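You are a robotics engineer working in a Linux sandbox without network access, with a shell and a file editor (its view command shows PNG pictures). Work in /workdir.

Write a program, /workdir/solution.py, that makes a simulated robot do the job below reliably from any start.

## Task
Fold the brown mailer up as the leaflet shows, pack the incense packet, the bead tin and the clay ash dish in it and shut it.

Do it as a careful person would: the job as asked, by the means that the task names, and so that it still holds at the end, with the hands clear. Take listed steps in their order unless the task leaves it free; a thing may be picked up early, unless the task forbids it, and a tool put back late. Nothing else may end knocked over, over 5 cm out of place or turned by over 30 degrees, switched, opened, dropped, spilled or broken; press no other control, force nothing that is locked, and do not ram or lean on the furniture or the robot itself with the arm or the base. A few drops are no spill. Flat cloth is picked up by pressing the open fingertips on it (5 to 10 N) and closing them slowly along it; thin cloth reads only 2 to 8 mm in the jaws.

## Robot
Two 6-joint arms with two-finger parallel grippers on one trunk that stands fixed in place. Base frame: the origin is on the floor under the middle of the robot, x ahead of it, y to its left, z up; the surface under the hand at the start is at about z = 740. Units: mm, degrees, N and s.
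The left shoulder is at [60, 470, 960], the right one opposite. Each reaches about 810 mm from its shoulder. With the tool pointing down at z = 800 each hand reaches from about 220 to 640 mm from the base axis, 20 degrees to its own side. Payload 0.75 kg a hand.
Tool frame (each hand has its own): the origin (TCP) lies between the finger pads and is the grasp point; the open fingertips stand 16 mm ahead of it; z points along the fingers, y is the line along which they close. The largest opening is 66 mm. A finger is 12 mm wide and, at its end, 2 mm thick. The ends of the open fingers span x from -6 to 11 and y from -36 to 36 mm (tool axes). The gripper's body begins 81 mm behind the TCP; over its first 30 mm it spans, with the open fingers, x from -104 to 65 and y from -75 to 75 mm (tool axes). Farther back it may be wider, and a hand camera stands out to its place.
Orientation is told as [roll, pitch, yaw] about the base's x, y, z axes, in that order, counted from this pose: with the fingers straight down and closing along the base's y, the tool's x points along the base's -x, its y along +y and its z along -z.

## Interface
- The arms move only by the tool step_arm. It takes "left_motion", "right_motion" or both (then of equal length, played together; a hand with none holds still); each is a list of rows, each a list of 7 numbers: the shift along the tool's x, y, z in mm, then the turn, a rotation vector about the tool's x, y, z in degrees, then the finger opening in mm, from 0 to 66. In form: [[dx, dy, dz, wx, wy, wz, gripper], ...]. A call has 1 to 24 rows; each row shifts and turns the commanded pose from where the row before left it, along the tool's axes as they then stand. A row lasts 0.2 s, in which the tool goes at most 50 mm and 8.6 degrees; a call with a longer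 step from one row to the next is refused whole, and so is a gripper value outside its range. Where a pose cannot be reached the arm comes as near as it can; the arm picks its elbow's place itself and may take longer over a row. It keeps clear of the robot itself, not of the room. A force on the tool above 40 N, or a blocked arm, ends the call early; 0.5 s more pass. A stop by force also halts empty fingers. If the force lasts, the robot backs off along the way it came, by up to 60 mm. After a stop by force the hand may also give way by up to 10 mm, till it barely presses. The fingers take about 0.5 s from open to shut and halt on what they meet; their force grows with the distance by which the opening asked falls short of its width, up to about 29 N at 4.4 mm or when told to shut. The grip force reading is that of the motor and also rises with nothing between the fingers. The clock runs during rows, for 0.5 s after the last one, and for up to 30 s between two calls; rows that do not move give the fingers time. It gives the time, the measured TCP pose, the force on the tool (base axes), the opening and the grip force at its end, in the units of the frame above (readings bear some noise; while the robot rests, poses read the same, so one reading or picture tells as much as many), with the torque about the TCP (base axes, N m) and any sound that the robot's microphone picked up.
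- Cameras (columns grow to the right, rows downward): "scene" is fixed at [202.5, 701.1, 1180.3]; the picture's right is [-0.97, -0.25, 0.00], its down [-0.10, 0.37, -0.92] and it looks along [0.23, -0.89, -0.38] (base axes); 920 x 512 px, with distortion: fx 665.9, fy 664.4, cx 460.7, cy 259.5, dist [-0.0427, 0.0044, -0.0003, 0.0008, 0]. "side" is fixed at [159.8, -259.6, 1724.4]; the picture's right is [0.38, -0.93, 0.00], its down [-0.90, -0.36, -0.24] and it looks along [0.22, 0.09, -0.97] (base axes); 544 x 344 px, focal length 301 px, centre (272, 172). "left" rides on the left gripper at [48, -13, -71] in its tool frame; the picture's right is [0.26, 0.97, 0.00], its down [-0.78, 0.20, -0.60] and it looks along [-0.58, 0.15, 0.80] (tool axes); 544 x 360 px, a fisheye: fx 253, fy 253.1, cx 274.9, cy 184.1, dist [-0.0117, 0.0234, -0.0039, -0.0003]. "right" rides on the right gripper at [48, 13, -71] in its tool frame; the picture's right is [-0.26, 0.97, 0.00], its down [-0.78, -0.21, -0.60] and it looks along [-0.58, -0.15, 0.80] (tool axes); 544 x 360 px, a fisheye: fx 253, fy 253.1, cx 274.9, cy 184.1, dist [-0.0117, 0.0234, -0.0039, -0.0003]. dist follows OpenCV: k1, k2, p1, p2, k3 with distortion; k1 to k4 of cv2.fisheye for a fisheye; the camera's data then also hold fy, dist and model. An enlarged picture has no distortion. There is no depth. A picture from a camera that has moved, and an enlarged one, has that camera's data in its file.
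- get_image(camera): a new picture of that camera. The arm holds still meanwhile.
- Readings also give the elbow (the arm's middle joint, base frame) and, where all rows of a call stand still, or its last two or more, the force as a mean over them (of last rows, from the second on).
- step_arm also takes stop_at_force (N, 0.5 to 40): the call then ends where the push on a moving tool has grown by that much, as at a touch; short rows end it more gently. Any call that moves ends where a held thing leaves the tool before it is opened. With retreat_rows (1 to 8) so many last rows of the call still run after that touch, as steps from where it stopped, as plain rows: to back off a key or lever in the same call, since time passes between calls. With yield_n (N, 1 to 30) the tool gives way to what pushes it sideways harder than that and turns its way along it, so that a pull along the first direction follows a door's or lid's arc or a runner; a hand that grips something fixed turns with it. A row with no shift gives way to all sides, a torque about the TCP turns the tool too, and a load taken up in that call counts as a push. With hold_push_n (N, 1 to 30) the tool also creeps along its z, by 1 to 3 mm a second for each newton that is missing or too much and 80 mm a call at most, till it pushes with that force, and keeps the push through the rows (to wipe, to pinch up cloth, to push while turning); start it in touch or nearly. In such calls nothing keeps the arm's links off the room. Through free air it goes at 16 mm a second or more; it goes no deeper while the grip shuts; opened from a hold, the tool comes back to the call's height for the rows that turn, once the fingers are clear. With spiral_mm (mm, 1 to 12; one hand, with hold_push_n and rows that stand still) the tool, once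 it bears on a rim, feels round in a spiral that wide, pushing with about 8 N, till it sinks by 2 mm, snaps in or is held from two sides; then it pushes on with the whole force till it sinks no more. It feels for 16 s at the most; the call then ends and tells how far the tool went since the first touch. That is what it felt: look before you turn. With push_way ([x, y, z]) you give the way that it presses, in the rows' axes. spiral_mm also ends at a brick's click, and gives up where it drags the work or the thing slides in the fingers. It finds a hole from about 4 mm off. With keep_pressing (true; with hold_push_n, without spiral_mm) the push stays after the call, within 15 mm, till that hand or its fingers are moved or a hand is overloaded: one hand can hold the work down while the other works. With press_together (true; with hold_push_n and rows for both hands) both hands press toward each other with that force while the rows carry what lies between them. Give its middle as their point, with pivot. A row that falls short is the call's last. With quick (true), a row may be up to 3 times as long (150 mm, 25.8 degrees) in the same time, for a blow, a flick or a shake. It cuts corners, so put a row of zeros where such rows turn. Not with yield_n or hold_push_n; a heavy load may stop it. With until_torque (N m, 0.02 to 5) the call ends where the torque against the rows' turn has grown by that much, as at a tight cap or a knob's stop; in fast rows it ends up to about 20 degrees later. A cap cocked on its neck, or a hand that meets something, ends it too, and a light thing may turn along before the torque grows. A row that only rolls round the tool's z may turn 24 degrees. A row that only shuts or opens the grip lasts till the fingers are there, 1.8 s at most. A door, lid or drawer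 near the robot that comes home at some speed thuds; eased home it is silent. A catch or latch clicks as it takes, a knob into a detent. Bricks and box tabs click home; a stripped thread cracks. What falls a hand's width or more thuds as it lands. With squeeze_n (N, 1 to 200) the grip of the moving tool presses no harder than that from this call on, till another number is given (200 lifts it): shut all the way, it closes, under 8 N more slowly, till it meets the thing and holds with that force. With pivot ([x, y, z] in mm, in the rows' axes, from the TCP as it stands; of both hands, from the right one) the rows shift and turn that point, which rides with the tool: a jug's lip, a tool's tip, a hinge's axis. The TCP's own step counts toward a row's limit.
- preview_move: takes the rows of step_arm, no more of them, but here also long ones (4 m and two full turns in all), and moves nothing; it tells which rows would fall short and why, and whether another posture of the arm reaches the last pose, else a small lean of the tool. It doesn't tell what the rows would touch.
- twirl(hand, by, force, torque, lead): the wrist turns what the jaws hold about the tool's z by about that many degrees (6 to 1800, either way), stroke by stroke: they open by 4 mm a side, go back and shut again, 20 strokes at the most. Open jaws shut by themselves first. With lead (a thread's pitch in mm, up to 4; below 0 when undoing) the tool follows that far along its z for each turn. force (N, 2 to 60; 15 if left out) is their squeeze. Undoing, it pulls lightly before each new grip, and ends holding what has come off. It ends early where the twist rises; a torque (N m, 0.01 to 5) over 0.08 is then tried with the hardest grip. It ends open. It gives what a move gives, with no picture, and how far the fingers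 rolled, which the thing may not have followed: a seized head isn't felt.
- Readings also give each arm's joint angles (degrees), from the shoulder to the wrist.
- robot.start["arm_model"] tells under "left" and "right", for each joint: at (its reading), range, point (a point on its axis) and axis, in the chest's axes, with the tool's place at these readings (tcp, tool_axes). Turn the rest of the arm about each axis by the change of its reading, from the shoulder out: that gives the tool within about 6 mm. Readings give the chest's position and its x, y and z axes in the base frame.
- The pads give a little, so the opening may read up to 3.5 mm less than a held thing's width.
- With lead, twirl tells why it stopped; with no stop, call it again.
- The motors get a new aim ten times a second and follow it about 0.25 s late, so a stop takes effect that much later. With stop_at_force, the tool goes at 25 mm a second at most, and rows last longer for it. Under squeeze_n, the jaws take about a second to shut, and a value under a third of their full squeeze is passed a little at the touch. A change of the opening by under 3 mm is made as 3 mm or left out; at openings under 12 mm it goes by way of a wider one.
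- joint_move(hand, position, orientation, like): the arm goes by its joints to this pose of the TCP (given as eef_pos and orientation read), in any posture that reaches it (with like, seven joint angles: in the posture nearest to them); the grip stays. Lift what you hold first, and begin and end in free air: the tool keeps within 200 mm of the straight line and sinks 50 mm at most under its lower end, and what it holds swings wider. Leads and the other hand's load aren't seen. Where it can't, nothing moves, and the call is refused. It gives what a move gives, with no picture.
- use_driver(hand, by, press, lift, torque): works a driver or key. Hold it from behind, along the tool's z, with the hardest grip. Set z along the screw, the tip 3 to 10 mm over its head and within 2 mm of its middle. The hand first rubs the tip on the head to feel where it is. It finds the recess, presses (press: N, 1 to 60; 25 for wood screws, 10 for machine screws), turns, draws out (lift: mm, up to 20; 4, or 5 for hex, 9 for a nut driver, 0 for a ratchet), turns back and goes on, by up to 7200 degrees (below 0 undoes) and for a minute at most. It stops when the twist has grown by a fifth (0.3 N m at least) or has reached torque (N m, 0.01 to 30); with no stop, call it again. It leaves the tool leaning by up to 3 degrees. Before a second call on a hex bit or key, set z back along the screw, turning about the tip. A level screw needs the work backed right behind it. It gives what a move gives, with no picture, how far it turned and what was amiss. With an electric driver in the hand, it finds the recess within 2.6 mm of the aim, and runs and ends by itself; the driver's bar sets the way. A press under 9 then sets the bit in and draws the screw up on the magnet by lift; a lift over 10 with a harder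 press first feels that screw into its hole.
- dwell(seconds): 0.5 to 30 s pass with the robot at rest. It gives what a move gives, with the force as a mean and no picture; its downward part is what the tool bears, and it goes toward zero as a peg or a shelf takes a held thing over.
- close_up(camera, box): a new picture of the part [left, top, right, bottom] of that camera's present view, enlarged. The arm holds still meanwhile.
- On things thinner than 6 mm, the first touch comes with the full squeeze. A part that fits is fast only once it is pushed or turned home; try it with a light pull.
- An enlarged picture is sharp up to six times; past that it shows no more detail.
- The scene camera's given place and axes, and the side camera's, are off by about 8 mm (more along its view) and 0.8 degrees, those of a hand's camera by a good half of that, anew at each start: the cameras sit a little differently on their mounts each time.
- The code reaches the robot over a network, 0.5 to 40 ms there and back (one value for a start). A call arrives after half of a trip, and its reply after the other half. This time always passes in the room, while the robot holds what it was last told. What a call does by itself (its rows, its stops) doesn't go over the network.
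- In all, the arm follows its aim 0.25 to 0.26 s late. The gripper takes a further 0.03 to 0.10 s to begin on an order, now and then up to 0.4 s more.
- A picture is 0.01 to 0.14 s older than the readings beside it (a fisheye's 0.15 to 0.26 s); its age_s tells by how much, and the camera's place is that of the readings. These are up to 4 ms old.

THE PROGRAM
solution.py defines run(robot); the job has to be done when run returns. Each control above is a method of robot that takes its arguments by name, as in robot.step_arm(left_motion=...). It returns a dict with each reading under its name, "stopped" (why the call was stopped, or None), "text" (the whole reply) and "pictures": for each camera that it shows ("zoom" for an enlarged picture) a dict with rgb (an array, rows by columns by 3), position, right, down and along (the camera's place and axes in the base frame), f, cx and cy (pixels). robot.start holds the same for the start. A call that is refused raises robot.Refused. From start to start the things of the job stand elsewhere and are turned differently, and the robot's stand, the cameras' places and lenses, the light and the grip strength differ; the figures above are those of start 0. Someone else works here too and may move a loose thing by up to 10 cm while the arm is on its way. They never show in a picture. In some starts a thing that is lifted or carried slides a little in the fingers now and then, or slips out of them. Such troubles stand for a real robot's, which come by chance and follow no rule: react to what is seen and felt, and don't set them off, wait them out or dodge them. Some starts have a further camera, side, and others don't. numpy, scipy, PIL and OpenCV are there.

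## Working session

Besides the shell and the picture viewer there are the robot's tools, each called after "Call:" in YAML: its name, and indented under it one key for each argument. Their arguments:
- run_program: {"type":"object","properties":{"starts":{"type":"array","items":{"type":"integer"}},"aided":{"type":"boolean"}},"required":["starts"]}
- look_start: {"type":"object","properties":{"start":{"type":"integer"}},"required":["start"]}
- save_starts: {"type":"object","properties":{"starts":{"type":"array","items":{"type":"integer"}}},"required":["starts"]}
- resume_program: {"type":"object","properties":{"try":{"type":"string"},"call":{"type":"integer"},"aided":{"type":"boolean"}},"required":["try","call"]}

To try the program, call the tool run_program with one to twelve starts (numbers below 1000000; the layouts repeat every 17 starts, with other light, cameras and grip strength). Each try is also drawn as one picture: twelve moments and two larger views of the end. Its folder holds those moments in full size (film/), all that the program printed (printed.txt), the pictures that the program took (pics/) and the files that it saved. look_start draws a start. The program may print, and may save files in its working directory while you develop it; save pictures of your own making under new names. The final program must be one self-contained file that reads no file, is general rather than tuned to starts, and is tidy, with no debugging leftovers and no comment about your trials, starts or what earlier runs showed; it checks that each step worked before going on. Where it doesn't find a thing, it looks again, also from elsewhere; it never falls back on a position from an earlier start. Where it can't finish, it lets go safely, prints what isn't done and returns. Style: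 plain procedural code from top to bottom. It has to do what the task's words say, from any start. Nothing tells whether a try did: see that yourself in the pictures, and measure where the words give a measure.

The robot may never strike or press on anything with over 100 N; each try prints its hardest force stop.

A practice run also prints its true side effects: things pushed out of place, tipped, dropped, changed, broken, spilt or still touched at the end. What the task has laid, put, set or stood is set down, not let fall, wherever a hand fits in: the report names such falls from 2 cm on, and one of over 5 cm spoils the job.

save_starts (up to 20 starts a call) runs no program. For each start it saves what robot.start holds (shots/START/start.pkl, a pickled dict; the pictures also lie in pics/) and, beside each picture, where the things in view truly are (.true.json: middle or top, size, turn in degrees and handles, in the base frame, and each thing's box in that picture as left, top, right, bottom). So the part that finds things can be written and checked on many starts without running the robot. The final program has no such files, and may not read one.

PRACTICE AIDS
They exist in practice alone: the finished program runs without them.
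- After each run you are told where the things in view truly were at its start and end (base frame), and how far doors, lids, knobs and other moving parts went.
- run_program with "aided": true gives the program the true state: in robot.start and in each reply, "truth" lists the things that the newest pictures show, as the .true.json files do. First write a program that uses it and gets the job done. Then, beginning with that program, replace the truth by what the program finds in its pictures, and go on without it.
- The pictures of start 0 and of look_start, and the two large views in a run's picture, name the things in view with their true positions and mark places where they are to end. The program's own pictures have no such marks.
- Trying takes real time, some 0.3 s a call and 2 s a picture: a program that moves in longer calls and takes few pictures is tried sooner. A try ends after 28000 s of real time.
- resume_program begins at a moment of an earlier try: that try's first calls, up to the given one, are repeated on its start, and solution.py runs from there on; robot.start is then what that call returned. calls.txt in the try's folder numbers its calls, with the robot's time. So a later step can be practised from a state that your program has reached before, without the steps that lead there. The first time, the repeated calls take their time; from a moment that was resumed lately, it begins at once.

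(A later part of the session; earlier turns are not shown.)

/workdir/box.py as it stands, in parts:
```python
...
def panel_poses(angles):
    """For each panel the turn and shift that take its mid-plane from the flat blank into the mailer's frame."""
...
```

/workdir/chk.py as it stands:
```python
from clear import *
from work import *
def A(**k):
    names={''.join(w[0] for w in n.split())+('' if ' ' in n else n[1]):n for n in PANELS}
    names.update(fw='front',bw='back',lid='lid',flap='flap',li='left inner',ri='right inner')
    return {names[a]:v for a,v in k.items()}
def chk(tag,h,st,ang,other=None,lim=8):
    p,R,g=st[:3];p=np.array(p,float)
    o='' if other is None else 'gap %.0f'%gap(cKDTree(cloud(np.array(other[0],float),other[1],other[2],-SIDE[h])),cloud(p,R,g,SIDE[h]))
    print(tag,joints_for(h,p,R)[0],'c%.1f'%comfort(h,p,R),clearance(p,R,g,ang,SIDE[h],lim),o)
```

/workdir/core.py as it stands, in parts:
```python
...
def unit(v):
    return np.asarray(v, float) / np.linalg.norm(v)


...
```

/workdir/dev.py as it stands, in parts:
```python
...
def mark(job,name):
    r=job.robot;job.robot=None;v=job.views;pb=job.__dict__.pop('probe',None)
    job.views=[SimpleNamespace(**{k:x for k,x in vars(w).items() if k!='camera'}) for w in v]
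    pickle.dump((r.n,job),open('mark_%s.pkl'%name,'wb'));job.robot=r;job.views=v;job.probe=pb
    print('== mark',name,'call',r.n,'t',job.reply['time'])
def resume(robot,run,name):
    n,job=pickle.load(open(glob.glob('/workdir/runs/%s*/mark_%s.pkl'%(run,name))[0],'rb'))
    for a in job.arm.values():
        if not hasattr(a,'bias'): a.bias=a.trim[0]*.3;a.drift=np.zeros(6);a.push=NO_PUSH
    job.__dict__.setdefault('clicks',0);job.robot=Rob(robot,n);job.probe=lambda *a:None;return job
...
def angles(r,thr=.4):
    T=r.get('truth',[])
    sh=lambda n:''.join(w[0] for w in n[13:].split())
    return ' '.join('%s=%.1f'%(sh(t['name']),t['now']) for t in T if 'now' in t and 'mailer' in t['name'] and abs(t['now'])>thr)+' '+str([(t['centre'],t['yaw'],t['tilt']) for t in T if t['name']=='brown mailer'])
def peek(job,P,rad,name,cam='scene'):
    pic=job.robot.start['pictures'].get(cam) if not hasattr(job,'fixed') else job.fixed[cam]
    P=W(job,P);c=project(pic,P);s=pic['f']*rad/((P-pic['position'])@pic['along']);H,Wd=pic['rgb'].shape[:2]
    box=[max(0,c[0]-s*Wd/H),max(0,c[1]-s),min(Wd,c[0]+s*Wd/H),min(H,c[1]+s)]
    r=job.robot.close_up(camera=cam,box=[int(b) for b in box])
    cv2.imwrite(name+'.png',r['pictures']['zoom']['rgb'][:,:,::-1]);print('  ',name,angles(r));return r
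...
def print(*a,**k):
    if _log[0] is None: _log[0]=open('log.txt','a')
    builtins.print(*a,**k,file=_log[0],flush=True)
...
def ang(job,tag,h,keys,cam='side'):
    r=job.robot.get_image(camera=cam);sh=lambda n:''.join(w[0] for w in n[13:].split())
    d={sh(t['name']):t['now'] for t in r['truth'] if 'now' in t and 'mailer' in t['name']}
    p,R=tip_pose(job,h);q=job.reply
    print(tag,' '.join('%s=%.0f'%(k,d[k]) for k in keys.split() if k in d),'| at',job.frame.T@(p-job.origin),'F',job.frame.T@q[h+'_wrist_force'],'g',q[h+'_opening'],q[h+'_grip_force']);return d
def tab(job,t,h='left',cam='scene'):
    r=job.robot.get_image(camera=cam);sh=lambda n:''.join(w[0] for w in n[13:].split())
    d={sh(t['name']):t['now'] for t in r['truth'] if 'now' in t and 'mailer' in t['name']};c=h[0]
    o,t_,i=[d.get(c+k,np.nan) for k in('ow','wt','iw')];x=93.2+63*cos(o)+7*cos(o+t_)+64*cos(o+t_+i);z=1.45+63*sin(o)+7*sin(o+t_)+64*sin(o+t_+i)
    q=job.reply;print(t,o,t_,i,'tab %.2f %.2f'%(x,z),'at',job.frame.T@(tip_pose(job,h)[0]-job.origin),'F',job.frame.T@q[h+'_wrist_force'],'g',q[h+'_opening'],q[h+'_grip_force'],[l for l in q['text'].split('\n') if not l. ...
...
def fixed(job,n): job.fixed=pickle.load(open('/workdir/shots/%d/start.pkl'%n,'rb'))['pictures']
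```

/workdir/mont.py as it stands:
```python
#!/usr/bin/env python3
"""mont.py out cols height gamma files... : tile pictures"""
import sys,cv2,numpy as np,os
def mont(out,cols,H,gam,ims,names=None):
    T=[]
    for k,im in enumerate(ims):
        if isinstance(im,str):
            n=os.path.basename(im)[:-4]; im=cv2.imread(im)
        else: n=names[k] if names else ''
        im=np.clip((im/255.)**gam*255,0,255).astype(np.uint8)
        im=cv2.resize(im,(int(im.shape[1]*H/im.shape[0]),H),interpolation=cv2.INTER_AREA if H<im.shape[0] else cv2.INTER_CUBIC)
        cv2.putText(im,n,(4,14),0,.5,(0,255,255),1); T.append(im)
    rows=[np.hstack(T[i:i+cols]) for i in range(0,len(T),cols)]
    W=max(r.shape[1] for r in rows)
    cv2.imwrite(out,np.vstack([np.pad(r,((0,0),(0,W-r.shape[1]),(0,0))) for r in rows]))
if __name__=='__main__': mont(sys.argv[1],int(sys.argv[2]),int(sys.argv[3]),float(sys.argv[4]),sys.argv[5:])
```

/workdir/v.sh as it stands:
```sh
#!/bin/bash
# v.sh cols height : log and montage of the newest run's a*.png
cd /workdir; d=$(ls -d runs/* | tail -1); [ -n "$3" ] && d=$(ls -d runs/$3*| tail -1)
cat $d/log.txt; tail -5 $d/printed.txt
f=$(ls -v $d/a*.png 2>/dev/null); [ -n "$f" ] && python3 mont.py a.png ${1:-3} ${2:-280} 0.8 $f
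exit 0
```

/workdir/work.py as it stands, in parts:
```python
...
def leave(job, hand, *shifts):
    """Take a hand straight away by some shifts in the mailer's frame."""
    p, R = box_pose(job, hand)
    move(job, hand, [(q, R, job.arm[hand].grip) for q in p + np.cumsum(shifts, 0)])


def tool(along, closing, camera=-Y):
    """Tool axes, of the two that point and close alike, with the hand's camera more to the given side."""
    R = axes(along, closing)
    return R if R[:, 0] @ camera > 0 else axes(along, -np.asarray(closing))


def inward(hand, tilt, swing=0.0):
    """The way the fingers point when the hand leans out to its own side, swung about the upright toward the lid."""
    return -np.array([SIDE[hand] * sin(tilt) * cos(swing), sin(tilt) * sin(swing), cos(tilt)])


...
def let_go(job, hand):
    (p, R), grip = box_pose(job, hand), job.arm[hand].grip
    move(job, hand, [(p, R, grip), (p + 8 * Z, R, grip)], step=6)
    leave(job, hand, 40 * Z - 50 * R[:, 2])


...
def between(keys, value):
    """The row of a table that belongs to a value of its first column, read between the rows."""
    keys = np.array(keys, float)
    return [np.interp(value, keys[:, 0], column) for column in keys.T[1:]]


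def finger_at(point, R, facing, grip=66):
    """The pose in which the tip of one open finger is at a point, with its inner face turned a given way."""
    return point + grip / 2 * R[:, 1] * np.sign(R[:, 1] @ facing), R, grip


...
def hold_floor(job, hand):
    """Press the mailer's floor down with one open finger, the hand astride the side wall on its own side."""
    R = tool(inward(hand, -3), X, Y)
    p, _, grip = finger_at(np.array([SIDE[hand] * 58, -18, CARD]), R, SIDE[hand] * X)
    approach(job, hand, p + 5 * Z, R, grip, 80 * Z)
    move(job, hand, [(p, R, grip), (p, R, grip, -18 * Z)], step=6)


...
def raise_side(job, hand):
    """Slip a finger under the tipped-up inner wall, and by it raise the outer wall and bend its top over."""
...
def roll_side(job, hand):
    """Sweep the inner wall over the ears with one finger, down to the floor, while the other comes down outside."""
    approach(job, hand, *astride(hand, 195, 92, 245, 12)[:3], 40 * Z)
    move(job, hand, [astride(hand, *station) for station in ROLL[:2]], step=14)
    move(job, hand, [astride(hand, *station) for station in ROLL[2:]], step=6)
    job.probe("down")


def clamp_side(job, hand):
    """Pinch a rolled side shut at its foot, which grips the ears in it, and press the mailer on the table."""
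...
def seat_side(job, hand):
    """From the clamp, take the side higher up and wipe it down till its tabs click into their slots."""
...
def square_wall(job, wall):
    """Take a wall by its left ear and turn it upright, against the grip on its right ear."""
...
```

Call:
resume_program:
  try: "041_start4"
  call: 124
  aided: true

```text
start 4: the program ran to its end; ended at 396 s after 95 calls; force stops 0; side effects: mailer left side is still touched; picture: runs/062_start4/film.png
truly, at the start (base frame, mm): brown mailer middle [373.0, -67.0, 741.0], turned -77.0 degrees; incense packet middle [321.0, -357.0, 749.0], turned 145.0 degrees; brown mailer inside top [377.0, -66.0, 743.0], turned -77.0 degrees; bead tin middle [567.0, 291.0, 749.0], turned 32.0 degrees; clay ash dish middle [567.0, -237.0, 748.0], turned -143.0 degrees; brown mailer left outer wall middle [345.0, 55.0, 741.0], turned to -0.0 degrees (shut 90.0, open 0.0); brown mailer left wall top middle [337.0, 89.0, 741.0], turned to 0.0 degrees (shut 90.0, open 0.0); brown mailer left inner wall middle [329.0, 122.0, 741.0], turned to 0.0 degrees (shut 90.0, open 0.0); brown mailer left back ear middle [429.0, 63.0, 741.0], turned to 0.0 degrees (shut 90.0, open 0.0); brown mailer left front ear middle [265.0, 25.0, 741.0], turned to -0.0 degrees (shut 90.0, open 0.0); brown mailer right front ear middle [317.0, -197.0, 741.0], turned to -0.0 degrees (shut 90.0, open 0.0); brown mailer right wall top middle [410.0, -222.0, 741.0], turned to 0.0 degrees (shut 90.0, open 0.0); brown mailer right outer wall middle [402.0, -188.0, 741.0], turned to -0.0 degrees (shut 90.0, open 0.0); brown mailer right inner wall middle [418.0, -256.0, 741.0], turned to 0.0 degrees (shut 90.0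, open 0.0); brown mailer back wall middle [457.0, -47.0, 741.0], turned to -0.0 degrees (shut 90.0, open 0.0); brown mailer front wall middle [290.0, -86.0, 741.0], turned to 0.0 degrees (shut 90.0, open 0.0)
truly, at the end (base frame, mm): brown mailer middle [370.0, 22.0, 742.0], turned -88.0 degrees; incense packet middle [321.0, -357.0, 749.0], turned 145.0 degrees; brown mailer inside top [374.0, 22.0, 743.0], turned -88.0 degrees; bead tin middle [567.0, 291.0, 749.0], turned 32.0 degrees; clay ash dish middle [567.0, -237.0, 748.0], turned -143.0 degrees; brown mailer left wall top middle [365.0, 182.0, 741.0], turned to 1.4 degrees (shut 90.0, open 0.0); brown mailer left outer wall middle [367.0, 147.0, 741.0], turned to -0.1 degrees (shut 90.0, open 0.0); brown mailer left inner wall middle [364.0, 215.0, 750.0], turned to 13.9 degrees (shut 90.0, open 0.0); brown mailer right inner wall middle [376.0, -171.0, 750.0], turned to 13.9 degrees (shut 90.0, open 0.0); brown mailer right wall top middle [375.0, -138.0, 742.0], turned to 1.2 degrees (shut 90.0, open 0.0); brown mailer left front ear middle [333.0, 111.0, 775.0], turned to 88.4 degrees (shut 90.0, open 0.0); brown mailer right outer wall middle [374.0, -103.0, 742.0], turned to -0.0 degrees (shut 90.0, open 0.0); brown mailer left back ear middle [404.0, 113.0, 775.0], turned to 89.5 degrees (shut 90.0, open 0.0); brown mailer right back ear middle [409.0, -69.0, 775.0], turned to 84.4 degrees (shut 90.0, open 0.0); brown mailer right front ear middle [338.0, -70.0, 775.0], turned to 87.4 degrees (shut 90.0, open 0.0); brown mailer right lid wing middle [448.0, -81.0, 855.0], turned to 0.3 degrees (shut 90.0, open 0.0)
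truly, parts that move: brown mailer left outer wall turns from 90 (shut) to 0 (open) degrees: -0 at the start, -0.9 to 0.7 on the way, -0.1 at the end; brown mailer left wall top turns from 90 (shut) to 0 (open) degrees: 0 at the start, -0.7 to 1.4 on the way, 1.4 at the end; brown mailer left inner wall turns from 90 (shut) to 0 (open) degrees: 0 at the start, 0 to 14.1 on the way, 13.9 at the end; brown mailer left back ear turns from 90 (shut) to 0 (open) degrees: 0 at the start, -29 to 150.8 on the way, 89.5 at the end; brown mailer left front ear turns from 90 (shut) to 0 (open) degrees: -0 at the start, -31.2 to 149.2 on the way, 88.4 at the end; brown mailer right front ear turns from 90 (shut) to 0 (open) degrees: -0 at the start, -31.2 to 147.4 on the way, 87.4 at the end; brown mailer right wall top turns from 90 (shut) to 0 (open) degrees: 0 at the start, 0 to 1.7 on the way, 1.2 at the end; brown mailer right outer wall turns from 90 (shut) to 0 (open) degrees: -0 at the start, -0.2 to 2.4 on the way, -0 at the end
```

```bash
cd /workdir && ./v.sh 2 400
```

```text
  S front riw=13.9 rfe=-31.2 fw=149.5 bw=25.2 lfe=-31.2 [([373.0, 21.0, 741.0], -89.0, 0)]
  S back lbe=-29.0 riw=13.9 rbe=-29.0 rfe=-14.0 lfe=-14.0 [([370.0, 22.0, 741.0], -88.0, 0)]
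  S walls riw=13.9 rfe=-14.0 rbe=-12.5 lbe=-12.5 liw=13.9 [([370.0, 22.0, 742.0], -88.0, 0)]
   a1 rwt=1.7 riw=13.9 rfe=-14.0 rbe=-12.5 lbe=-12.5 liw=13.9 lwt=-0.7 [([370.0, 22.0, 742.0], -88.0, 0)]
== mark walls call 168 t 284.4
  S ears liw=13.9 riw=13.9 lfe=88.4 lbe=89.5 rbe=84.4 rfe=87.4 [([370.0, 22.0, 742.0], -88.0, 0)]
   a2 lwt=1.4 liw=13.9 riw=13.9 rwt=1.2 lfe=88.4 lbe=89.5 rbe=84.4 rfe=87.4 [([370.0, 22.0, 742.0], -88.0, 0)]
== mark ears call 219 t 395.9
```

```bash
cd /workdir && cat > solution.py <<'E'
import sys; sys.path.insert(0,'/workdir')
from dev import *
def run(robot):
    job=resume(robot,'062_start4','ears');fixed(job,4)
    for c in ('left','right','side'):
        r=job.robot.get_image(camera=c);print(c,[t['name'][13:] for t in r['truth']]);print(angles(r))
    job.probe=lambda t: tab(job,t,job.h)
    job.h='right'
    raise_side(job,'right')
    for c in ('left','right','side'):
        r=job.robot.get_image(camera=c);print(angles(r))
    mark(job,'rraised')
    roll_side(job,'right');clamp_side(job,'right');peek(job,(90,0,40),80,'a1')
    seat_side(job,'right');peek(job,(90,0,40),80,'a2');mark(job,'rseated')
E
```

```text
(no output)
```

View /workdir/a.png

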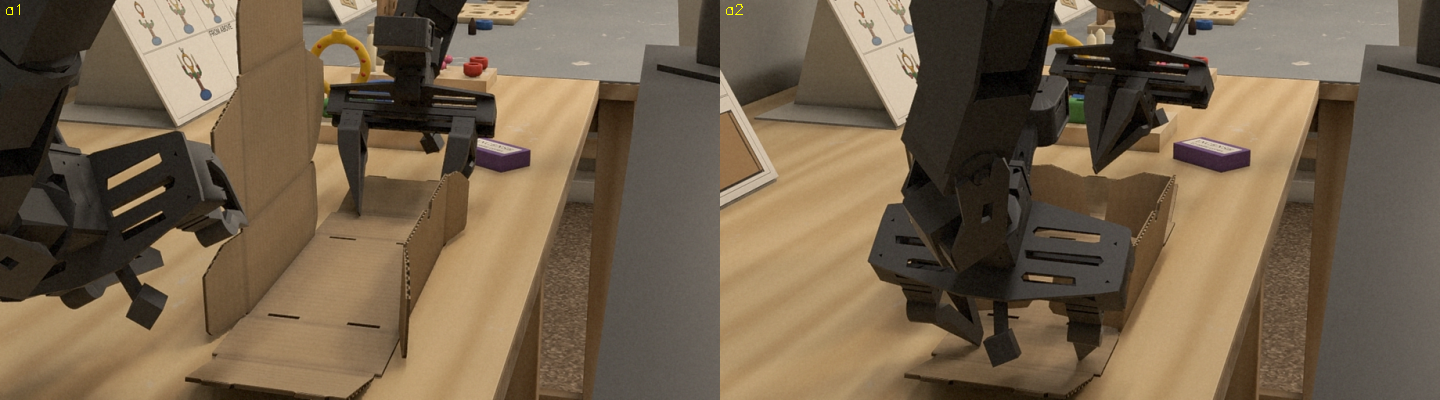

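```bash
cd /workdir && cat > solution.py <<'E'
import sys; sys.path.insert(0,'/workdir')
from dev import *
def run(robot):
    job=resume(robot,'062_start4','ears');fixed(job,4)
    job.probe=lambda t: tab(job,t,job.h)
    job.h='left'
    hold_floor(job,'right');let_go(job,'left')
    for c in ('left','right','side'):
        r=job.robot.get_image(camera=c);print(angles(r))
    raise_side(job,'left')
    mark(job,'lraised')
    roll_side(job,'left');clamp_side(job,'left');peek(job,(-90,0,40),80,'a1')
    seat_side(job,'left');peek(job,(-90,0,40),80,'a2');mark(job,'lseated')
    job.h='right'
    let_go(job,'right');leave(job,'right',40*Z)
    raise_side(job,'right')
    mark(job,'rraised')
    roll_side(job,'right');clamp_side(job,'right');peek(job,(90,0,40),80,'a3','side')
    seat_side(job,'right');peek(job,(90,0,40),80,'a4','side');mark(job,'rseated')
E
```

```text
(no output)
```

Call:
resume_program:
  try: "062_start4"
  call: 219
  aided: true

```text
start 4: the program crashed; ended at 475 s after 55 calls; force stops 0; side effects: mailer is still touched; mailer left side is still touched; mailer left inner is still touched; picture: runs/063_start4/film.png
truly, at the start (base frame, mm): brown mailer middle [373.0, -67.0, 741.0], turned -77.0 degrees; incense packet middle [321.0, -357.0, 749.0], turned 145.0 degrees; brown mailer inside top [377.0, -66.0, 743.0], turned -77.0 degrees; bead tin middle [567.0, 291.0, 749.0], turned 32.0 degrees; clay ash dish middle [567.0, -237.0, 748.0], turned -143.0 degrees; brown mailer left outer wall middle [345.0, 55.0, 741.0], turned to -0.0 degrees (shut 90.0, open 0.0); brown mailer left wall top middle [337.0, 89.0, 741.0], turned to 0.0 degrees (shut 90.0, open 0.0); brown mailer left inner wall middle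 [329.0, 122.0, 741.0], turned to 0.0 degrees (shut 90.0, open 0.0); brown mailer left back ear middle [429.0, 63.0, 741.0], turned to 0.0 degrees (shut 90.0, open 0.0); brown mailer left front ear middle [265.0, 25.0, 741.0], turned to -0.0 degrees (shut 90.0, open 0.0); brown mailer right front ear middle [317.0, -197.0, 741.0], turned to -0.0 degrees (shut 90.0, open 0.0); brown mailer right wall top middle [410.0, -222.0, 741.0], turned to 0.0 degrees (shut 90.0, open 0.0); brown mailer right outer wall middle [402.0, -188.0, 741.0], turned to -0.0 degrees (shut 90.0, open 0.0); brown mailer right inner wall middle [418.0, -256.0, 741.0], turned to 0.0 degrees (shut 90.0, open 0.0); brown mailer back wall middle [457.0, -47.0, 741.0], turned to -0.0 degrees (shut 90.0, open 0.0); brown mailer front wall middle [290.0, -86.0, 741.0], turned to 0.0 degrees (shut 90.0, open 0.0)
truly, at the end (base frame, mm): brown mailer middle [370.0, 24.0, 741.0], turned -88.0 degrees; incense packet middle [321.0, -357.0, 749.0], turned 145.0 degrees; brown mailer inside top [374.0, 24.0, 743.0], turned -88.0 degrees; bead tin middle [567.0, 291.0, 749.0], turned 32.0 degrees; clay ash dish middle [567.0, -237.0, 748.0], turned -143.0 degrees; brown mailer left outer wall middle [367.0, 117.0, 773.0], turned to 90.3 degrees (shut 90.0, open 0.0); brown mailer left inner wall middle [368.0, 111.0, 777.0], turned to 118.5 degrees (shut 90.0, open 0.0); brown mailer right front ear middle [339.0, -68.0, 775.0], turned to 87.3 degrees (shut 90.0, open 0.0); brown mailer left front ear middle [333.0, 113.0, 775.0], turned to 89.9 degrees (shut 90.0, open 0.0); brown mailer left wall top middle [368.0, 114.0, 806.0], turned to 61.2 degrees (shut 90.0, open 0.0); brown mailer left back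 ear middle [403.0, 115.0, 775.0], turned to 89.9 degrees (shut 90.0, open 0.0); brown mailer right outer wall middle [375.0, -101.0, 742.0], turned to 0.1 degrees (shut 90.0, open 0.0); brown mailer right back ear middle [409.0, -67.0, 775.0], turned to 84.3 degrees (shut 90.0, open 0.0); brown mailer right wall top middle [376.0, -136.0, 742.0], turned to 1.1 degrees (shut 90.0, open 0.0); brown mailer front wall middle [312.0, 22.0, 772.0], turned to 81.6 degrees (shut 90.0, open 0.0); brown mailer right inner wall middle [377.0, -169.0, 750.0], turned to 13.8 degrees (shut 90.0, open 0.0)
truly, parts that move: brown mailer left outer wall turns from 90 (shut) to 0 (open) degrees: -0 at the start, -0.9 to 91.3 on the way, 90.3 at the end; brown mailer left wall top turns from 90 (shut) to 0 (open) degrees: 0 at the start, -0.7 to 66.3 on the way, 61.2 at the end; brown mailer left inner wall turns from 90 (shut) to 0 (open) degrees: 0 at the start, 0 to 120.3 on the way, 118.5 at the end; brown mailer left back ear turns from 90 (shut) to 0 (open) degrees: 0 at the start, -29 to 150.8 on the way, 89.9 at the end; brown mailer left front ear turns from 90 (shut) to 0 (open) degrees: -0 at the start, -31.2 to 149.2 on the way, 89.9 at the end; brown mailer right front ear turns from 90 (shut) to 0 (open) degrees: -0 at the start, -31.2 to 147.4 on the way, 87.3 at the end; brown mailer right wall top turns from 90 (shut) to 0 (open) degrees: 0 at the start, 0 to 1.7 on the way, 1.1 at the end; brown mailer right outer wall turns from 90 (shut) to 0 (open) degrees: -0 at the start, -0.2 to 2.4 on the way, 0.1 at the end
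Traceback (most recent call last):
  File "solution.py", line 13, in run
    seat_side(job,'left');peek(job,(-90,0,40),80,'a2');mark(job,'lseated')
    ~~~~~~~~~^^^^^^^^^^^^
  File "/workdir/work.py", line 330, in seat_side
    raise Failed("the tabs of the %s side did not click home" % hand)
core.Failed: the tabs of the left side did not click home
```

```bash
cd /workdir && ./v.sh 2 400
```

```text
rfe=87.4 rbe=84.4 rwt=1.2 liw=13.9 fw=81.8 lwt=1.3 riw=13.9 lfe=88.4 [([370.0, 22.0, 741.0], -88.0, 0)]
rfe=87.4 rbe=84.4 rwt=1.2 liw=13.9 fw=81.8 lwt=1.3 riw=13.9 lfe=88.4 [([370.0, 22.0, 741.0], -88.0, 0)]
rfe=87.4 rbe=84.4 rwt=1.2 liw=13.9 fw=81.8 lwt=1.3 riw=13.9 lfe=88.4 [([370.0, 22.0, 741.0], -88.0, 0)]
half 38.0 7.3 26.0 tab 168.29 105.83 at [-146.6  -15.1  110.8] F [-1.1 -0.8 -2.9] g 66.0 0.4 
raised 91.2 30.5 39.8 tab 27.51 90.70 at [-35.2 -12.6 113.3] F [-3.4 -2.5  2. ] g 65.7 0.0 
== mark lraised call 242 t 430.8
down 88.7 66.3 86.0 tab 57.26 11.42 at [-80.8  -3.    4.5] F [-4.4 -1.7  4.8] g 36.9 2.1 
   [251] STOP stopped in row 8 (left hand): the held thing left the tool; the commanded pose is now the measured one
clamped 90.3 61.6 118.1 tab 86.70 3.75 at [-94.6  -1.7   4.5] F [4.7 5.4 9.6] g 8.4 20.5 
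   a1 low=90.3 liw=118.1 rfe=87.3 lfe=89.9 lbe=89.9 lwt=61.6 rbe=84.4 rwt=1.2 fw=81.5 riw=13.8 [([371.0, 22.0, 741.0], -88.0, 0)]
up 90.3 57.3 118.7 tab 82.83 4.33 at [-94.4  -3.3  16.4] F [ 3.   1.  -1.3] g 14.6 0.4 
pinch 90.4 59.4 120.1 tab 86.60 3.97 at [-95.1  -4.1  16.8] F [ 3.9  2.9 -0.2] g 8.4 16.7 
wiped 90.3 61.2 118.4 tab 86.61 3.79 at [-95.5  -2.4   8.2] F [-1.9 -0.5 24.1] g 8.7 18.4 
up 90.2 57.2 118.2 tab 82.17 4.41 at [-94.2  -4.3  16.3] F [ 2.4  1.3 -2.2] g 14.6 0.5 
pinch 90.4 59.2 120.3 tab 86.61 3.99 at [-95.1  -4.9  16.7] F [2.6 1.6 0. ] g 8.4 18.9 
wiped 90.3 62.3 117.4 tab 86.66 3.67 at [-96.3  -4.1   4.1] F [-0.2  0.1 19.6] g 8.7 13.8 
up 90.2 57.3 118.0 tab 82.05 4.41 at [-94.6  -4.2  16.7] F [ 3.   1.9 -2.3] g 13.9 0.9 
pinch 90.4 59.4 120.1 tab 86.60 3.97 at [-95.8  -4.4  17.1] F [1.4 0.1 0.5] g 8.4 21.3 
wiped 90.4 61.2 118.5 tab 86.71 3.78 at [-96.4  -3.   11.8] F [-4.5 -3.3 29.1] g 8.7 22.2 
    seat_side(job,'left');peek(job,(-90,0,40),80,'a2');mark(job,'lseated')
    ~~~~~~~~~^^^^^^^^^^^^
  File "/workdir/work.py", line 330, in seat_side
    raise Failed("the tabs of the %s side did not click home" % hand)
core.Failed: the tabs of the left side did not click home
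```

```bash
cd /workdir && cat > solution.py <<'E'
import sys; sys.path.insert(0,'/workdir')
from dev import *
def run(robot):
    job=resume(robot,'062_start4','ears');fixed(job,4)
    def pr(t):
        if t in('front','back','pinched'): ang(job,t,'left','fw bw lfe lbe')
        else: tab(job,t,job.h)
    job.probe=pr
    job.h='left'
    hold_floor(job,'right');let_go(job,'left')
    square_wall(job,'front');ang(job,'f','left','fw bw lfe lbe')
    square_wall(job,'back');ang(job,'b','left','fw bw lfe lbe')
    mark(job,'squared')
    leave(job,'left',-120*X)
    raise_side(job,'left');ang(job,'r','left','fw bw lfe lbe')
    mark(job,'lraised')
    roll_side(job,'left');clamp_side(job,'left');peek(job,(-90,0,40),80,'a1')
    seat_side(job,'left');peek(job,(-90,0,40),80,'a2');mark(job,'lseated')
    job.h='right'
    let_go(job,'right');leave(job,'right',40*Z)
    raise_side(job,'right')
    mark(job,'rraised')
    roll_side(job,'right');clamp_side(job,'right');peek(job,(90,0,40),80,'a3','side')
    seat_side(job,'right');peek(job,(90,0,40),80,'a4','side');mark(job,'rseated')
E
```

```text
(no output)
```

Call:
resume_program:
  try: "062_start4"
  call: 219
  aided: true

```text
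start 4: the program ran to its end; ended at 550 s after 103 calls; force stops 0; side effects: mailer is still touched; mailer right side is still touched; mailer right inner is still touched; mailer left side is still touched; mailer left inner is still touched; picture: runs/064_start4/film.png
truly, at the start (base frame, mm): brown mailer middle [373.0, -67.0, 741.0], turned -77.0 degrees; incense packet middle [321.0, -357.0, 749.0], turned 145.0 degrees; brown mailer inside top [377.0, -66.0, 743.0], turned -77.0 degrees; bead tin middle [567.0, 291.0, 749.0], turned 32.0 degrees; clay ash dish middle [567.0, -237.0, 748.0], turned -143.0 degrees; brown mailer left outer wall middle [345.0, 55.0, 741.0], turned to -0.0 degrees (shut 90.0, open 0.0); brown mailer left wall top middle [337.0, 89.0, 741.0], turned to 0.0 degrees (shut 90.0, open 0.0); brown mailer left inner wall middle [329.0, 122.0, 741.0], turned to 0.0 degrees (shut 90.0, open 0.0); brown mailer left back ear middle [429.0, 63.0, 741.0], turned to 0.0 degrees (shut 90.0, open 0.0); brown mailer left front ear middle [265.0, 25.0, 741.0], turned to -0.0 degrees (shut 90.0, open 0.0); brown mailer right front ear middle [317.0, -197.0, 741.0], turned to -0.0 degrees (shut 90.0, open 0.0); brown mailer right wall top middle [410.0, -222.0, 741.0], turned to 0.0 degrees (shut 90.0, open 0.0); brown mailer right outer wall middle [402.0, -188.0, 741.0], turned to -0.0 degrees (shut 90.0, open 0.0); brown mailer right inner wall middle [418.0, -256.0, 741.0], turned to 0.0 degrees (shut 90.0, open 0.0); brown mailer back wall middle [457.0, -47.0, 741.0], turned to -0.0 degrees (shut 90.0, open 0.0); brown mailer front wall middle [290.0, -86.0, 741.0], turned to 0.0 degrees (shut 90.0, open 0.0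)
truly, at the end (base frame, mm): brown mailer middle [372.0, 21.0, 741.0], turned -89.0 degrees; incense packet middle [321.0, -357.0, 749.0], turned 145.0 degrees; brown mailer inside top [376.0, 21.0, 743.0], turned -89.0 degrees; bead tin middle [567.0, 291.0, 749.0], turned 32.0 degrees; clay ash dish middle [567.0, -237.0, 748.0], turned -143.0 degrees; brown mailer left outer wall middle [370.0, 115.0, 773.0], turned to 89.7 degrees (shut 90.0, open 0.0); brown mailer left inner wall middle [370.0, 108.0, 775.0], turned to 99.1 degrees (shut 90.0, open 0.0); brown mailer right outer wall middle [373.0, -72.0, 773.0], turned to 89.7 degrees (shut 90.0, open 0.0); brown mailer right inner wall middle [373.0, -66.0, 774.0], turned to 97.5 degrees (shut 90.0, open 0.0); brown mailer left front ear middle [339.0, 111.0, 772.0], turned to 89.5 degrees (shut 90.0, open 0.0); brown mailer left back ear middle [400.0, 112.0, 772.0], turned to 89.5 degrees (shut 90.0, open 0.0); brown mailer left wall top middle [370.0, 111.0, 805.0], turned to 81.2 degrees (shut 90.0, open 0.0); brown mailer right back ear middle [404.0, -68.0, 772.0], turned to 89.5 degrees (shut 90.0, open 0.0); brown mailer right wall top middle [373.0, -69.0, 805.0], turned to 82.9 degrees (shut 90.0, open 0.0); brown mailer front wall middle [317.0, 20.0, 773.0], turned to 89.1 degrees (shut 90.0, open 0.0); brown mailer back wall middle [426.0, 22.0, 773.0], turned to 89.1 degrees (shut 90.0, open 0.0)
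truly, parts that move: brown mailer left outer wall turns from 90 (shut) to 0 (open) degrees: -0 at the start, -0.1 to 90.4 on the way, 89.7 at the end; brown mailer left wall top turns from 90 (shut) to 0 (open) degrees: 0 at the start, 0 to 99.1 on the way, 81.2 at the end; brown mailer left inner wall turns from 90 (shut) to 0 (open) degrees: 0 at the start, 0 to 109.3 on the way, 99.1 at the end; brown mailer left back ear turns from 90 (shut) to 0 (open) degrees: 0 at the start, 0 to 92.9 on the way, 89.5 at the end; brown mailer left front ear turns from 90 (shut) to 0 (open) degrees: -0 at the start, -0 to 92.3 on the way, 89.5 at the end; brown mailer right front ear turns from 90 (shut) to 0 (open) degrees: -0 at the start, -0 to 89.5 on the way, 89.5 at the end; brown mailer right wall top turns from 90 (shut) to 0 (open) degrees: 0 at the start, 0 to 98.1 on the way, 82.9 at the end; brown mailer right outer wall turns from 90 (shut) to 0 (open) degrees: -0 at the start, -0 to 90.4 on the way, 89.7 at the end
```

```bash
cd /workdir && ./v.sh 2 400
```

```text
pinched fw=82 lfe=92 lbe=90 | at [-92.1 -19.3  22.9] F [-0.8 -0.8  1.9] g 1.9 28.6
front fw=93 lfe=92 lbe=90 | at [-92.5 -15.8  14.6] F [-6.1 -5.2 15. ] g 2.2 12.8
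f fw=89 bw=80 lfe=88 lbe=90 | at [-91.1 -24.   90.2] F [ 1.1 -0.2 -0.9] g 23.9 0.1
pinched fw=89 bw=80 lfe=88 lbe=93 | at [-91.6  16.6  22.9] F [-3.3 -2.   3.9] g 3.1 10.1
back fw=89 bw=93 lfe=88 lbe=90 | at [-93.9  13.8  13.8] F [-2.3 -1.3 15.2] g 2.5 12.4
b fw=89 bw=88 lfe=88 lbe=90 | at [-90.8 -16.1  84.1] F [ 2.9  1.8 -1.2] g 23.9 0.0
== mark squared call 248 t 434.6
half 40.0 6.4 24.2 tab 167.55 107.38 at [-145.5  -14.8  112.1] F [-0.3 -1.  -3.1] g 65.7 0.4 
raised 90.4 31.8 38.6 tab 28.59 91.42 at [-34.5 -11.8 114.3] F [-2.9 -2.1  2.1] g 65.7 0.1 
r fw=88 bw=88 | at [-182.2  -13.2  152.6] F [ 0.8  2.9 -2.4] g 65.7 0.2
== mark lraised call 263 t 460.9
down 90.4 99.1 52.4 tab 55.71 6.84 at [-79.1  -3.3   4.6] F [-3.8 -0.4  3.5] g 38.8 2.7 
   [272] STOP stopped in row 8 (left hand): the held thing left the tool; the commanded pose is now the measured one
clamped 89.9 71.9 108.2 tab 86.66 2.64 at [-93.3  -2.6   4.2] F [1.7 2.7 9.9] g 8.7 9.6 
   a1 rfe=87.3 low=89.9 liw=108.2 lfe=89.5 lbe=89.5 lwt=71.9 rbe=84.3 rwt=1.0 fw=87.2 riw=13.8 [([371.0, 21.0, 741.0], -89.0, 0)]
up 89.7 77.6 101.6 tab 85.47 2.00 at [-94.   -4.2  14.4] F [ 1.6  1.1 -3.2] g 13.9 0.4 
pinch 89.7 78.3 102.0 tab 86.68 1.90 at [-93.3  -4.8  14.9] F [ 3.8  2.4 -0.6] g 9.0 7.2 
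   [282] heard: click, click
wiped 89.9 81.2 99.2 tab 86.73 1.53 at [-94.3  -5.2   3.9] F [-0.3 -0.5 23.6] g 9.0 7.8 ['heard: click, click']
   a2 rfe=87.3 low=89.9 liw=99.2 lfe=89.5 lbe=89.5 lwt=81.2 rbe=84.3 rwt=1.0 fw=87.9 riw=13.8 [([371.0, 22.0, 741.0], -89.0, 0)]
== mark lseated call 284 t 490.1
half 36.4 7.1 25.3 tab 172.13 103.32 at [145.7 -15.  111.6] F [ 2.   0.7 -1.8] g 66.0 0.0 
raised 90.4 23.8 42.4 tab 31.15 96.25 at [ 33.2 -13.9 116.6] F [ 2.4 -1.1  4. ] g 65.7 0.2 
== mark rraised call 300 t 519.7
down 88.9 98.1 55.3 tab 57.71 6.92 at [75.3 -8.5  3.9] F [ 3.8 -2.4  3.5] g 36.9 0.9 
   [310] STOP stopped in row 8 (right hand): the held thing left the tool; the commanded pose is now the measured one
clamped 89.9 71.3 108.8 tab 86.68 2.71 at [89.  -7.7  3.7] F [-6.1  3.6  7.2] g 8.7 9.9 
   a3 low=89.7 liw=99.2 rfe=89.5 row=89.9 riw=108.8 lfe=89.5 lbe=89.5 lwt=81.2 rbe=89.5 rwt=71.4 fw=88.2 [([372.0, 22.0, 741.0], -89.0, 0)]
up 89.7 77.7 101.5 tab 85.47 1.99 at [90.2 -7.5 15.9] F [-4.   2.4 -2. ] g 13.9 0.5 
pinch 89.7 78.1 102.2 tab 86.69 1.93 at [89.4 -7.9 16.7] F [-3.   1.8  0.9] g 8.4 18.4 
   [320] heard: click, click
wiped 89.7 82.9 97.5 tab 86.70 1.35 at [89.6 -8.9  3.5] F [-2.9  0.3 18.7] g 9.0 8.2 ['heard: click, click']
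   a4 low=89.7 liw=99.1 rfe=89.5 row=89.7 riw=97.5 lfe=89.5 lbe=89.5 lwt=81.2 rbe=89.5 rwt=82.9 fw=89.1 [([372.0, 21.0, 741.0], -89.0, 0)]
== mark rseated call 322 t 550.2
```

```bash
cd /workdir && cat >> work.py <<'E'


# ---------------------------------------------------------------- the lid

def lid_pose(name, **angles):
    """The turn and shift of a panel of the lid, with the mailer folded up."""
    return panel_poses({"back": 89, **{key.replace("_", " "): angle for key, angle in angles.items()}})[name]


def on_flap(hand, lid, flap, grip=0):
    """A pose with a corner of the tuck flap between the fingers."""
    s, (R, p) = SIDE[hand], lid_pose("flap", lid=lid, flap=flap)
    return p + R @ [48 * s, 255, 0], R @ tool([-s * sin(42), -cos(42), 0], Z, s * X), grip


def behind_wing(hand, angle):
    """A pose with one fingertip on the outer face of a wing."""
    s, (R, p) = SIDE[hand], lid_pose(hand + " wing", **{hand + "_wing": angle})
    swung, grip = between([(10, 22, 40), (60, 8, 22), (90, -5, 20), (125, -20, 0), (160, -30, 0)], angle)
    along = inward(hand, 68, swung)
    return finger_at(p + R @ [126 * s, 177, -CARD / 2], tool(along, np.cross(along, Z), -Z), -Y, grip)


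def on_front_wall(hand, grip=0):
    return np.array([SIDE[hand] * 52, -55, 46]), tool(inward(hand, 42), Y, SIDE[hand] * X), grip


def round_corner(hand, lid, flap, out=38, back=22):
    """A pose with one fingertip on the lid and the other on the tuck flap, their crease between the fingers."""
    x = SIDE[hand] * 25
    (R1, p1), (R2, p2) = lid_pose("lid", lid=lid), lid_pose("flap", lid=lid, flap=flap)
    a, b = p1 + R1 @ [x, 222 - back, -CARD / 2], p2 + R2 @ [x, 222 + out, -CARD / 2]
    across = unit(a - b)
    return (a + b) / 2, tool(np.cross(across, X), across, SIDE[hand] * X), np.linalg.norm(a - b)
E
cat > t1.py <<'E'
from chk import *
S=dict(fw=89,bw=89,lfe=90,lbe=90,rfe=90,rbe=90,lo=90,ro=90,lt=82,rt=82,li=98,ri=98)
for h in SIDE:
  o=OTHER[h];c=h[0]
  for a in (-15,20,60,90,125,145,160):
    chk('%s wing %d'%(h,a),h,behind_wing(h,a),A(**S,**{c+'w':a+2}),on_flap(o,0,0))
for h in SIDE:
  for l,f in ((0,0),(-5,30),(-10,60),(-15,90),(-20,115)):
    chk('%s flap %d %d'%(h,l,f),h,on_flap(h,l,f),A(**S,lw=92,rw=92,lid=l,flap=f),on_front_wall(OTHER[h]))
  chk('front',h,on_front_wall(h),A(**S,lw=92,rw=92,lid=-10,flap=100))
  for l,f in ((0,65),(10,85),(25,105),(45,118),(65,115)):
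    st=round_corner(h,l,f);print(st[0].round(),st[1][:,2].round(2),round(st[2]))
    chk('%s corner %d %d'%(h,l,f),h,st,A(**S,lw=92,rw=92,lid=l,flap=f))
E
python3 t1.py
```

```text
left wing -15 [  16   38   97   70   78 -134] c2.4 ['f+/left wing 2(d8)'] gap inf
left wing 20 [  17   34  106   74   75 -138] c2.1 ['f+/left wing 4(d8)'] gap inf
left wing 60 [  22   28  118   88   64 -143] c1.8 ['f+/left wing 5(d8)'] gap inf
left wing 90 [  29   24  126  109   54 -150] c1.3 ['f+/left wing 6(d8)'] gap inf
left wing 125 [  38   23  128  136   45 -159] c-0.1 ['f+/left wing 4(d8)', 'f-/left wing 6(d8)'] gap inf
left wing 145 [  41   24  127  147   42 -163] c-0.9 ['f+/left wing 2(d8)', 'f-/left wing 5(d8)'] gap inf
left wing 160 [  43   25  125  155   40 -167] c-1.4 ['f+/left wing -13(d8)', 'f-/left wing 5(d8)'] gap inf
right wing -15 [  23   41   92   74   74 -130] c2.4 ['f-/right wing 2(d8)'] gap inf
right wing 20 [  25   36  100   78   70 -134] c2.2 ['f-/right wing 4(d8)'] gap inf
right wing 60 [  30   31  111   93   59 -139] c1.8 ['f-/right wing 5(d8)'] gap inf
right wing 90 [  38   28  118  115   49 -147] c1.3 ['f-/right wing 6(d8)'] gap inf
right wing 125 [  45   28  119  142   39 -158] c-0.2 ['f+/right wing 6(d8)', 'f-/right wing 4(d8)'] gap inf
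right wing 145 [  48   29  117  154   35 -164] c-0.9 ['f+/right wing 5(d8)', 'f-/right wing 2(d8)'] gap inf
right wing 160 [  50   29  115  163   33 -169] c-1.5 ['f+/right wing 5(d8)', 'f-/right wing -13(d8)'] gap inf
left flap 0 0 [ 35  21  92  46  51 -79] c3.3 ['f+/flap -19(d8)', 'f-/flap -19(d8)'] gap inf
left flap -5 30 [  41   12  108   52   23 -100] c0.9 ['f+/flap -19(d8)', 'f-/flap -19(d8)'] gap inf
left flap -10 60 [ 48  12 121 171  14 127] c-2.5 ['f+/flap -19(d8)', 'f-/flap -19(d8)'] gap inf
left flap -15 90 [  52   21  128 -169   48   95] c-2.3 ['f+/flap -19(d8)', 'f-/flap -19(d8)', 'f-/left wing 6(d34)'] gap 71
left flap -20 115 [  52   35  126 -170   74   84] c-2.3 ['f+/flap -19(d8)', 'f+/left wing 2(d41)', 'f-/flap -19(d8)', 'f-/left wing -16(d31)'] gap 76
front [  45   26  121   91   28 -127] c1.3 ['f+/front -18(d8)', 'f+/left front ear -3(d36)', 'f+/left outer -3(d39)', 'f+/left top -3(d39)', 'f+/left inner -8(d31)', 'f-/front -18(d8)', 'f-/left front ear -0(d36)', 'f-/left outer -0(d39)', 'f-/left top 4(d39)', 'f-/left inner 4(d36)'] 
[-25.  41. 167.] [ 0.   -0.76 -0.65] 53
left corner 0 65 None c-1.0 ['f+/lid 6(d8)', 'f-/flap 7(d8)'] 
[-25.  22. 157.] [ 0.   -0.43 -0.9 ] 47
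left corner 10 85 [ 45  61  22  19 114 -39] c-1.0 ['f+/lid 4(d8)', 'f-/flap 7(d8)'] 
[-25.   2. 139.] [ 0.    0.08 -1.  ] 41
left corner 25 105 [ 56  34  72  -4  72 -33] c1.9 ['f+/lid 3(d8)', 'f+/flap 8(d18)', 'f-/flap 6(d8)'] 
[-25. -16. 115.] [ 0.    0.58 -0.82] 36
left corner 45 118 [ 69  29  95 -43  52   5] c0.6 ['f+/lid -14(d8)', 'f+/flap 4(d21)', 'f-/flap 6(d8)'] 
[-25. -30.  87.] [ 0.    0.8  -0.61] 37
left corner 65 115 [ 77  35 101 -69  56  35] c-2.4 ['f+/lid -14(d8)', 'f+/flap 5(d21)', 'f-/flap 6(d8)'] 
right flap 0 0 [ 41  27  81  42  50 -70] c2.5 ['f+/flap -19(d8)', 'f-/flap -19(d8)'] gap inf
right flap -5 30 [ 47  19  98  39  22 -83] c0.9 ['f+/flap -19(d8)', 'f-/flap -19(d8)'] gap inf
right flap -10 60 [  54   19  111 -162   10  105] c-2.1 ['f+/flap -19(d8)', 'f-/flap -19(d8)'] gap inf
right flap -15 90 [  58   27  117 -159   43   88] c-1.5 ['f+/flap -19(d8)', 'f+/right wing 6(d34)', 'f-/flap -19(d8)'] gap 71
right flap -20 115 [  57   39  115 -163   67   80] c-1.7 ['f+/flap -19(d8)', 'f+/right wing -16(d31)', 'f-/flap -19(d8)', 'f-/right wing 2(d41)'] gap 76
front [  51   31  111   84   25 -114] c1.2 ['f+/front -18(d8)', 'f+/right front ear -0(d36)', 'f+/right outer -0(d39)', 'f+/right top 4(d39)', 'f+/right inner 4(d36)', 'f-/front -18(d8)', 'f-/right front ear -3(d36)', 'f-/right outer -3(d39)', 'f-/right top -3(d39)', 'f-/right inner -8(d31)'] 
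[ 25.  41. 167.] [ 0.   -0.76 -0.65] 53
right corner 0 65 None c-1.0 ['f+/flap 7(d8)', 'f-/lid 6(d8)'] 
[ 25.  22. 157.] [ 0.   -0.43 -0.9 ] 47
right corner 10 85 None c-1.0 ['f+/flap 7(d8)', 'f-/lid 4(d8)'] 
[ 25.   2. 139.] [ 0.    0.08 -1.  ] 41
right corner 25 105 [ 59  46  50  -4  82 -30] c-0.0 ['f+/flap 6(d8)', 'f-/lid 3(d8)', 'f-/flap 8(d18)'] 
[ 25. -16. 115.] [ 0.    0.58 -0.82] 36
right corner 45 118 [ 72  38  77 -40  59   1] c0.6 ['f+/flap 6(d8)', 'f-/lid -14(d8)', 'f-/flap 4(d21)'] 
[ 25. -30.  87.] [ 0.    0.8  -0.61] 37
right corner 65 115 [ 78  43  84 -64  61  26] c-2.4 ['f+/flap 6(d8)', 'f-/lid -14(d8)', 'f-/flap 5(d21)'] 
```

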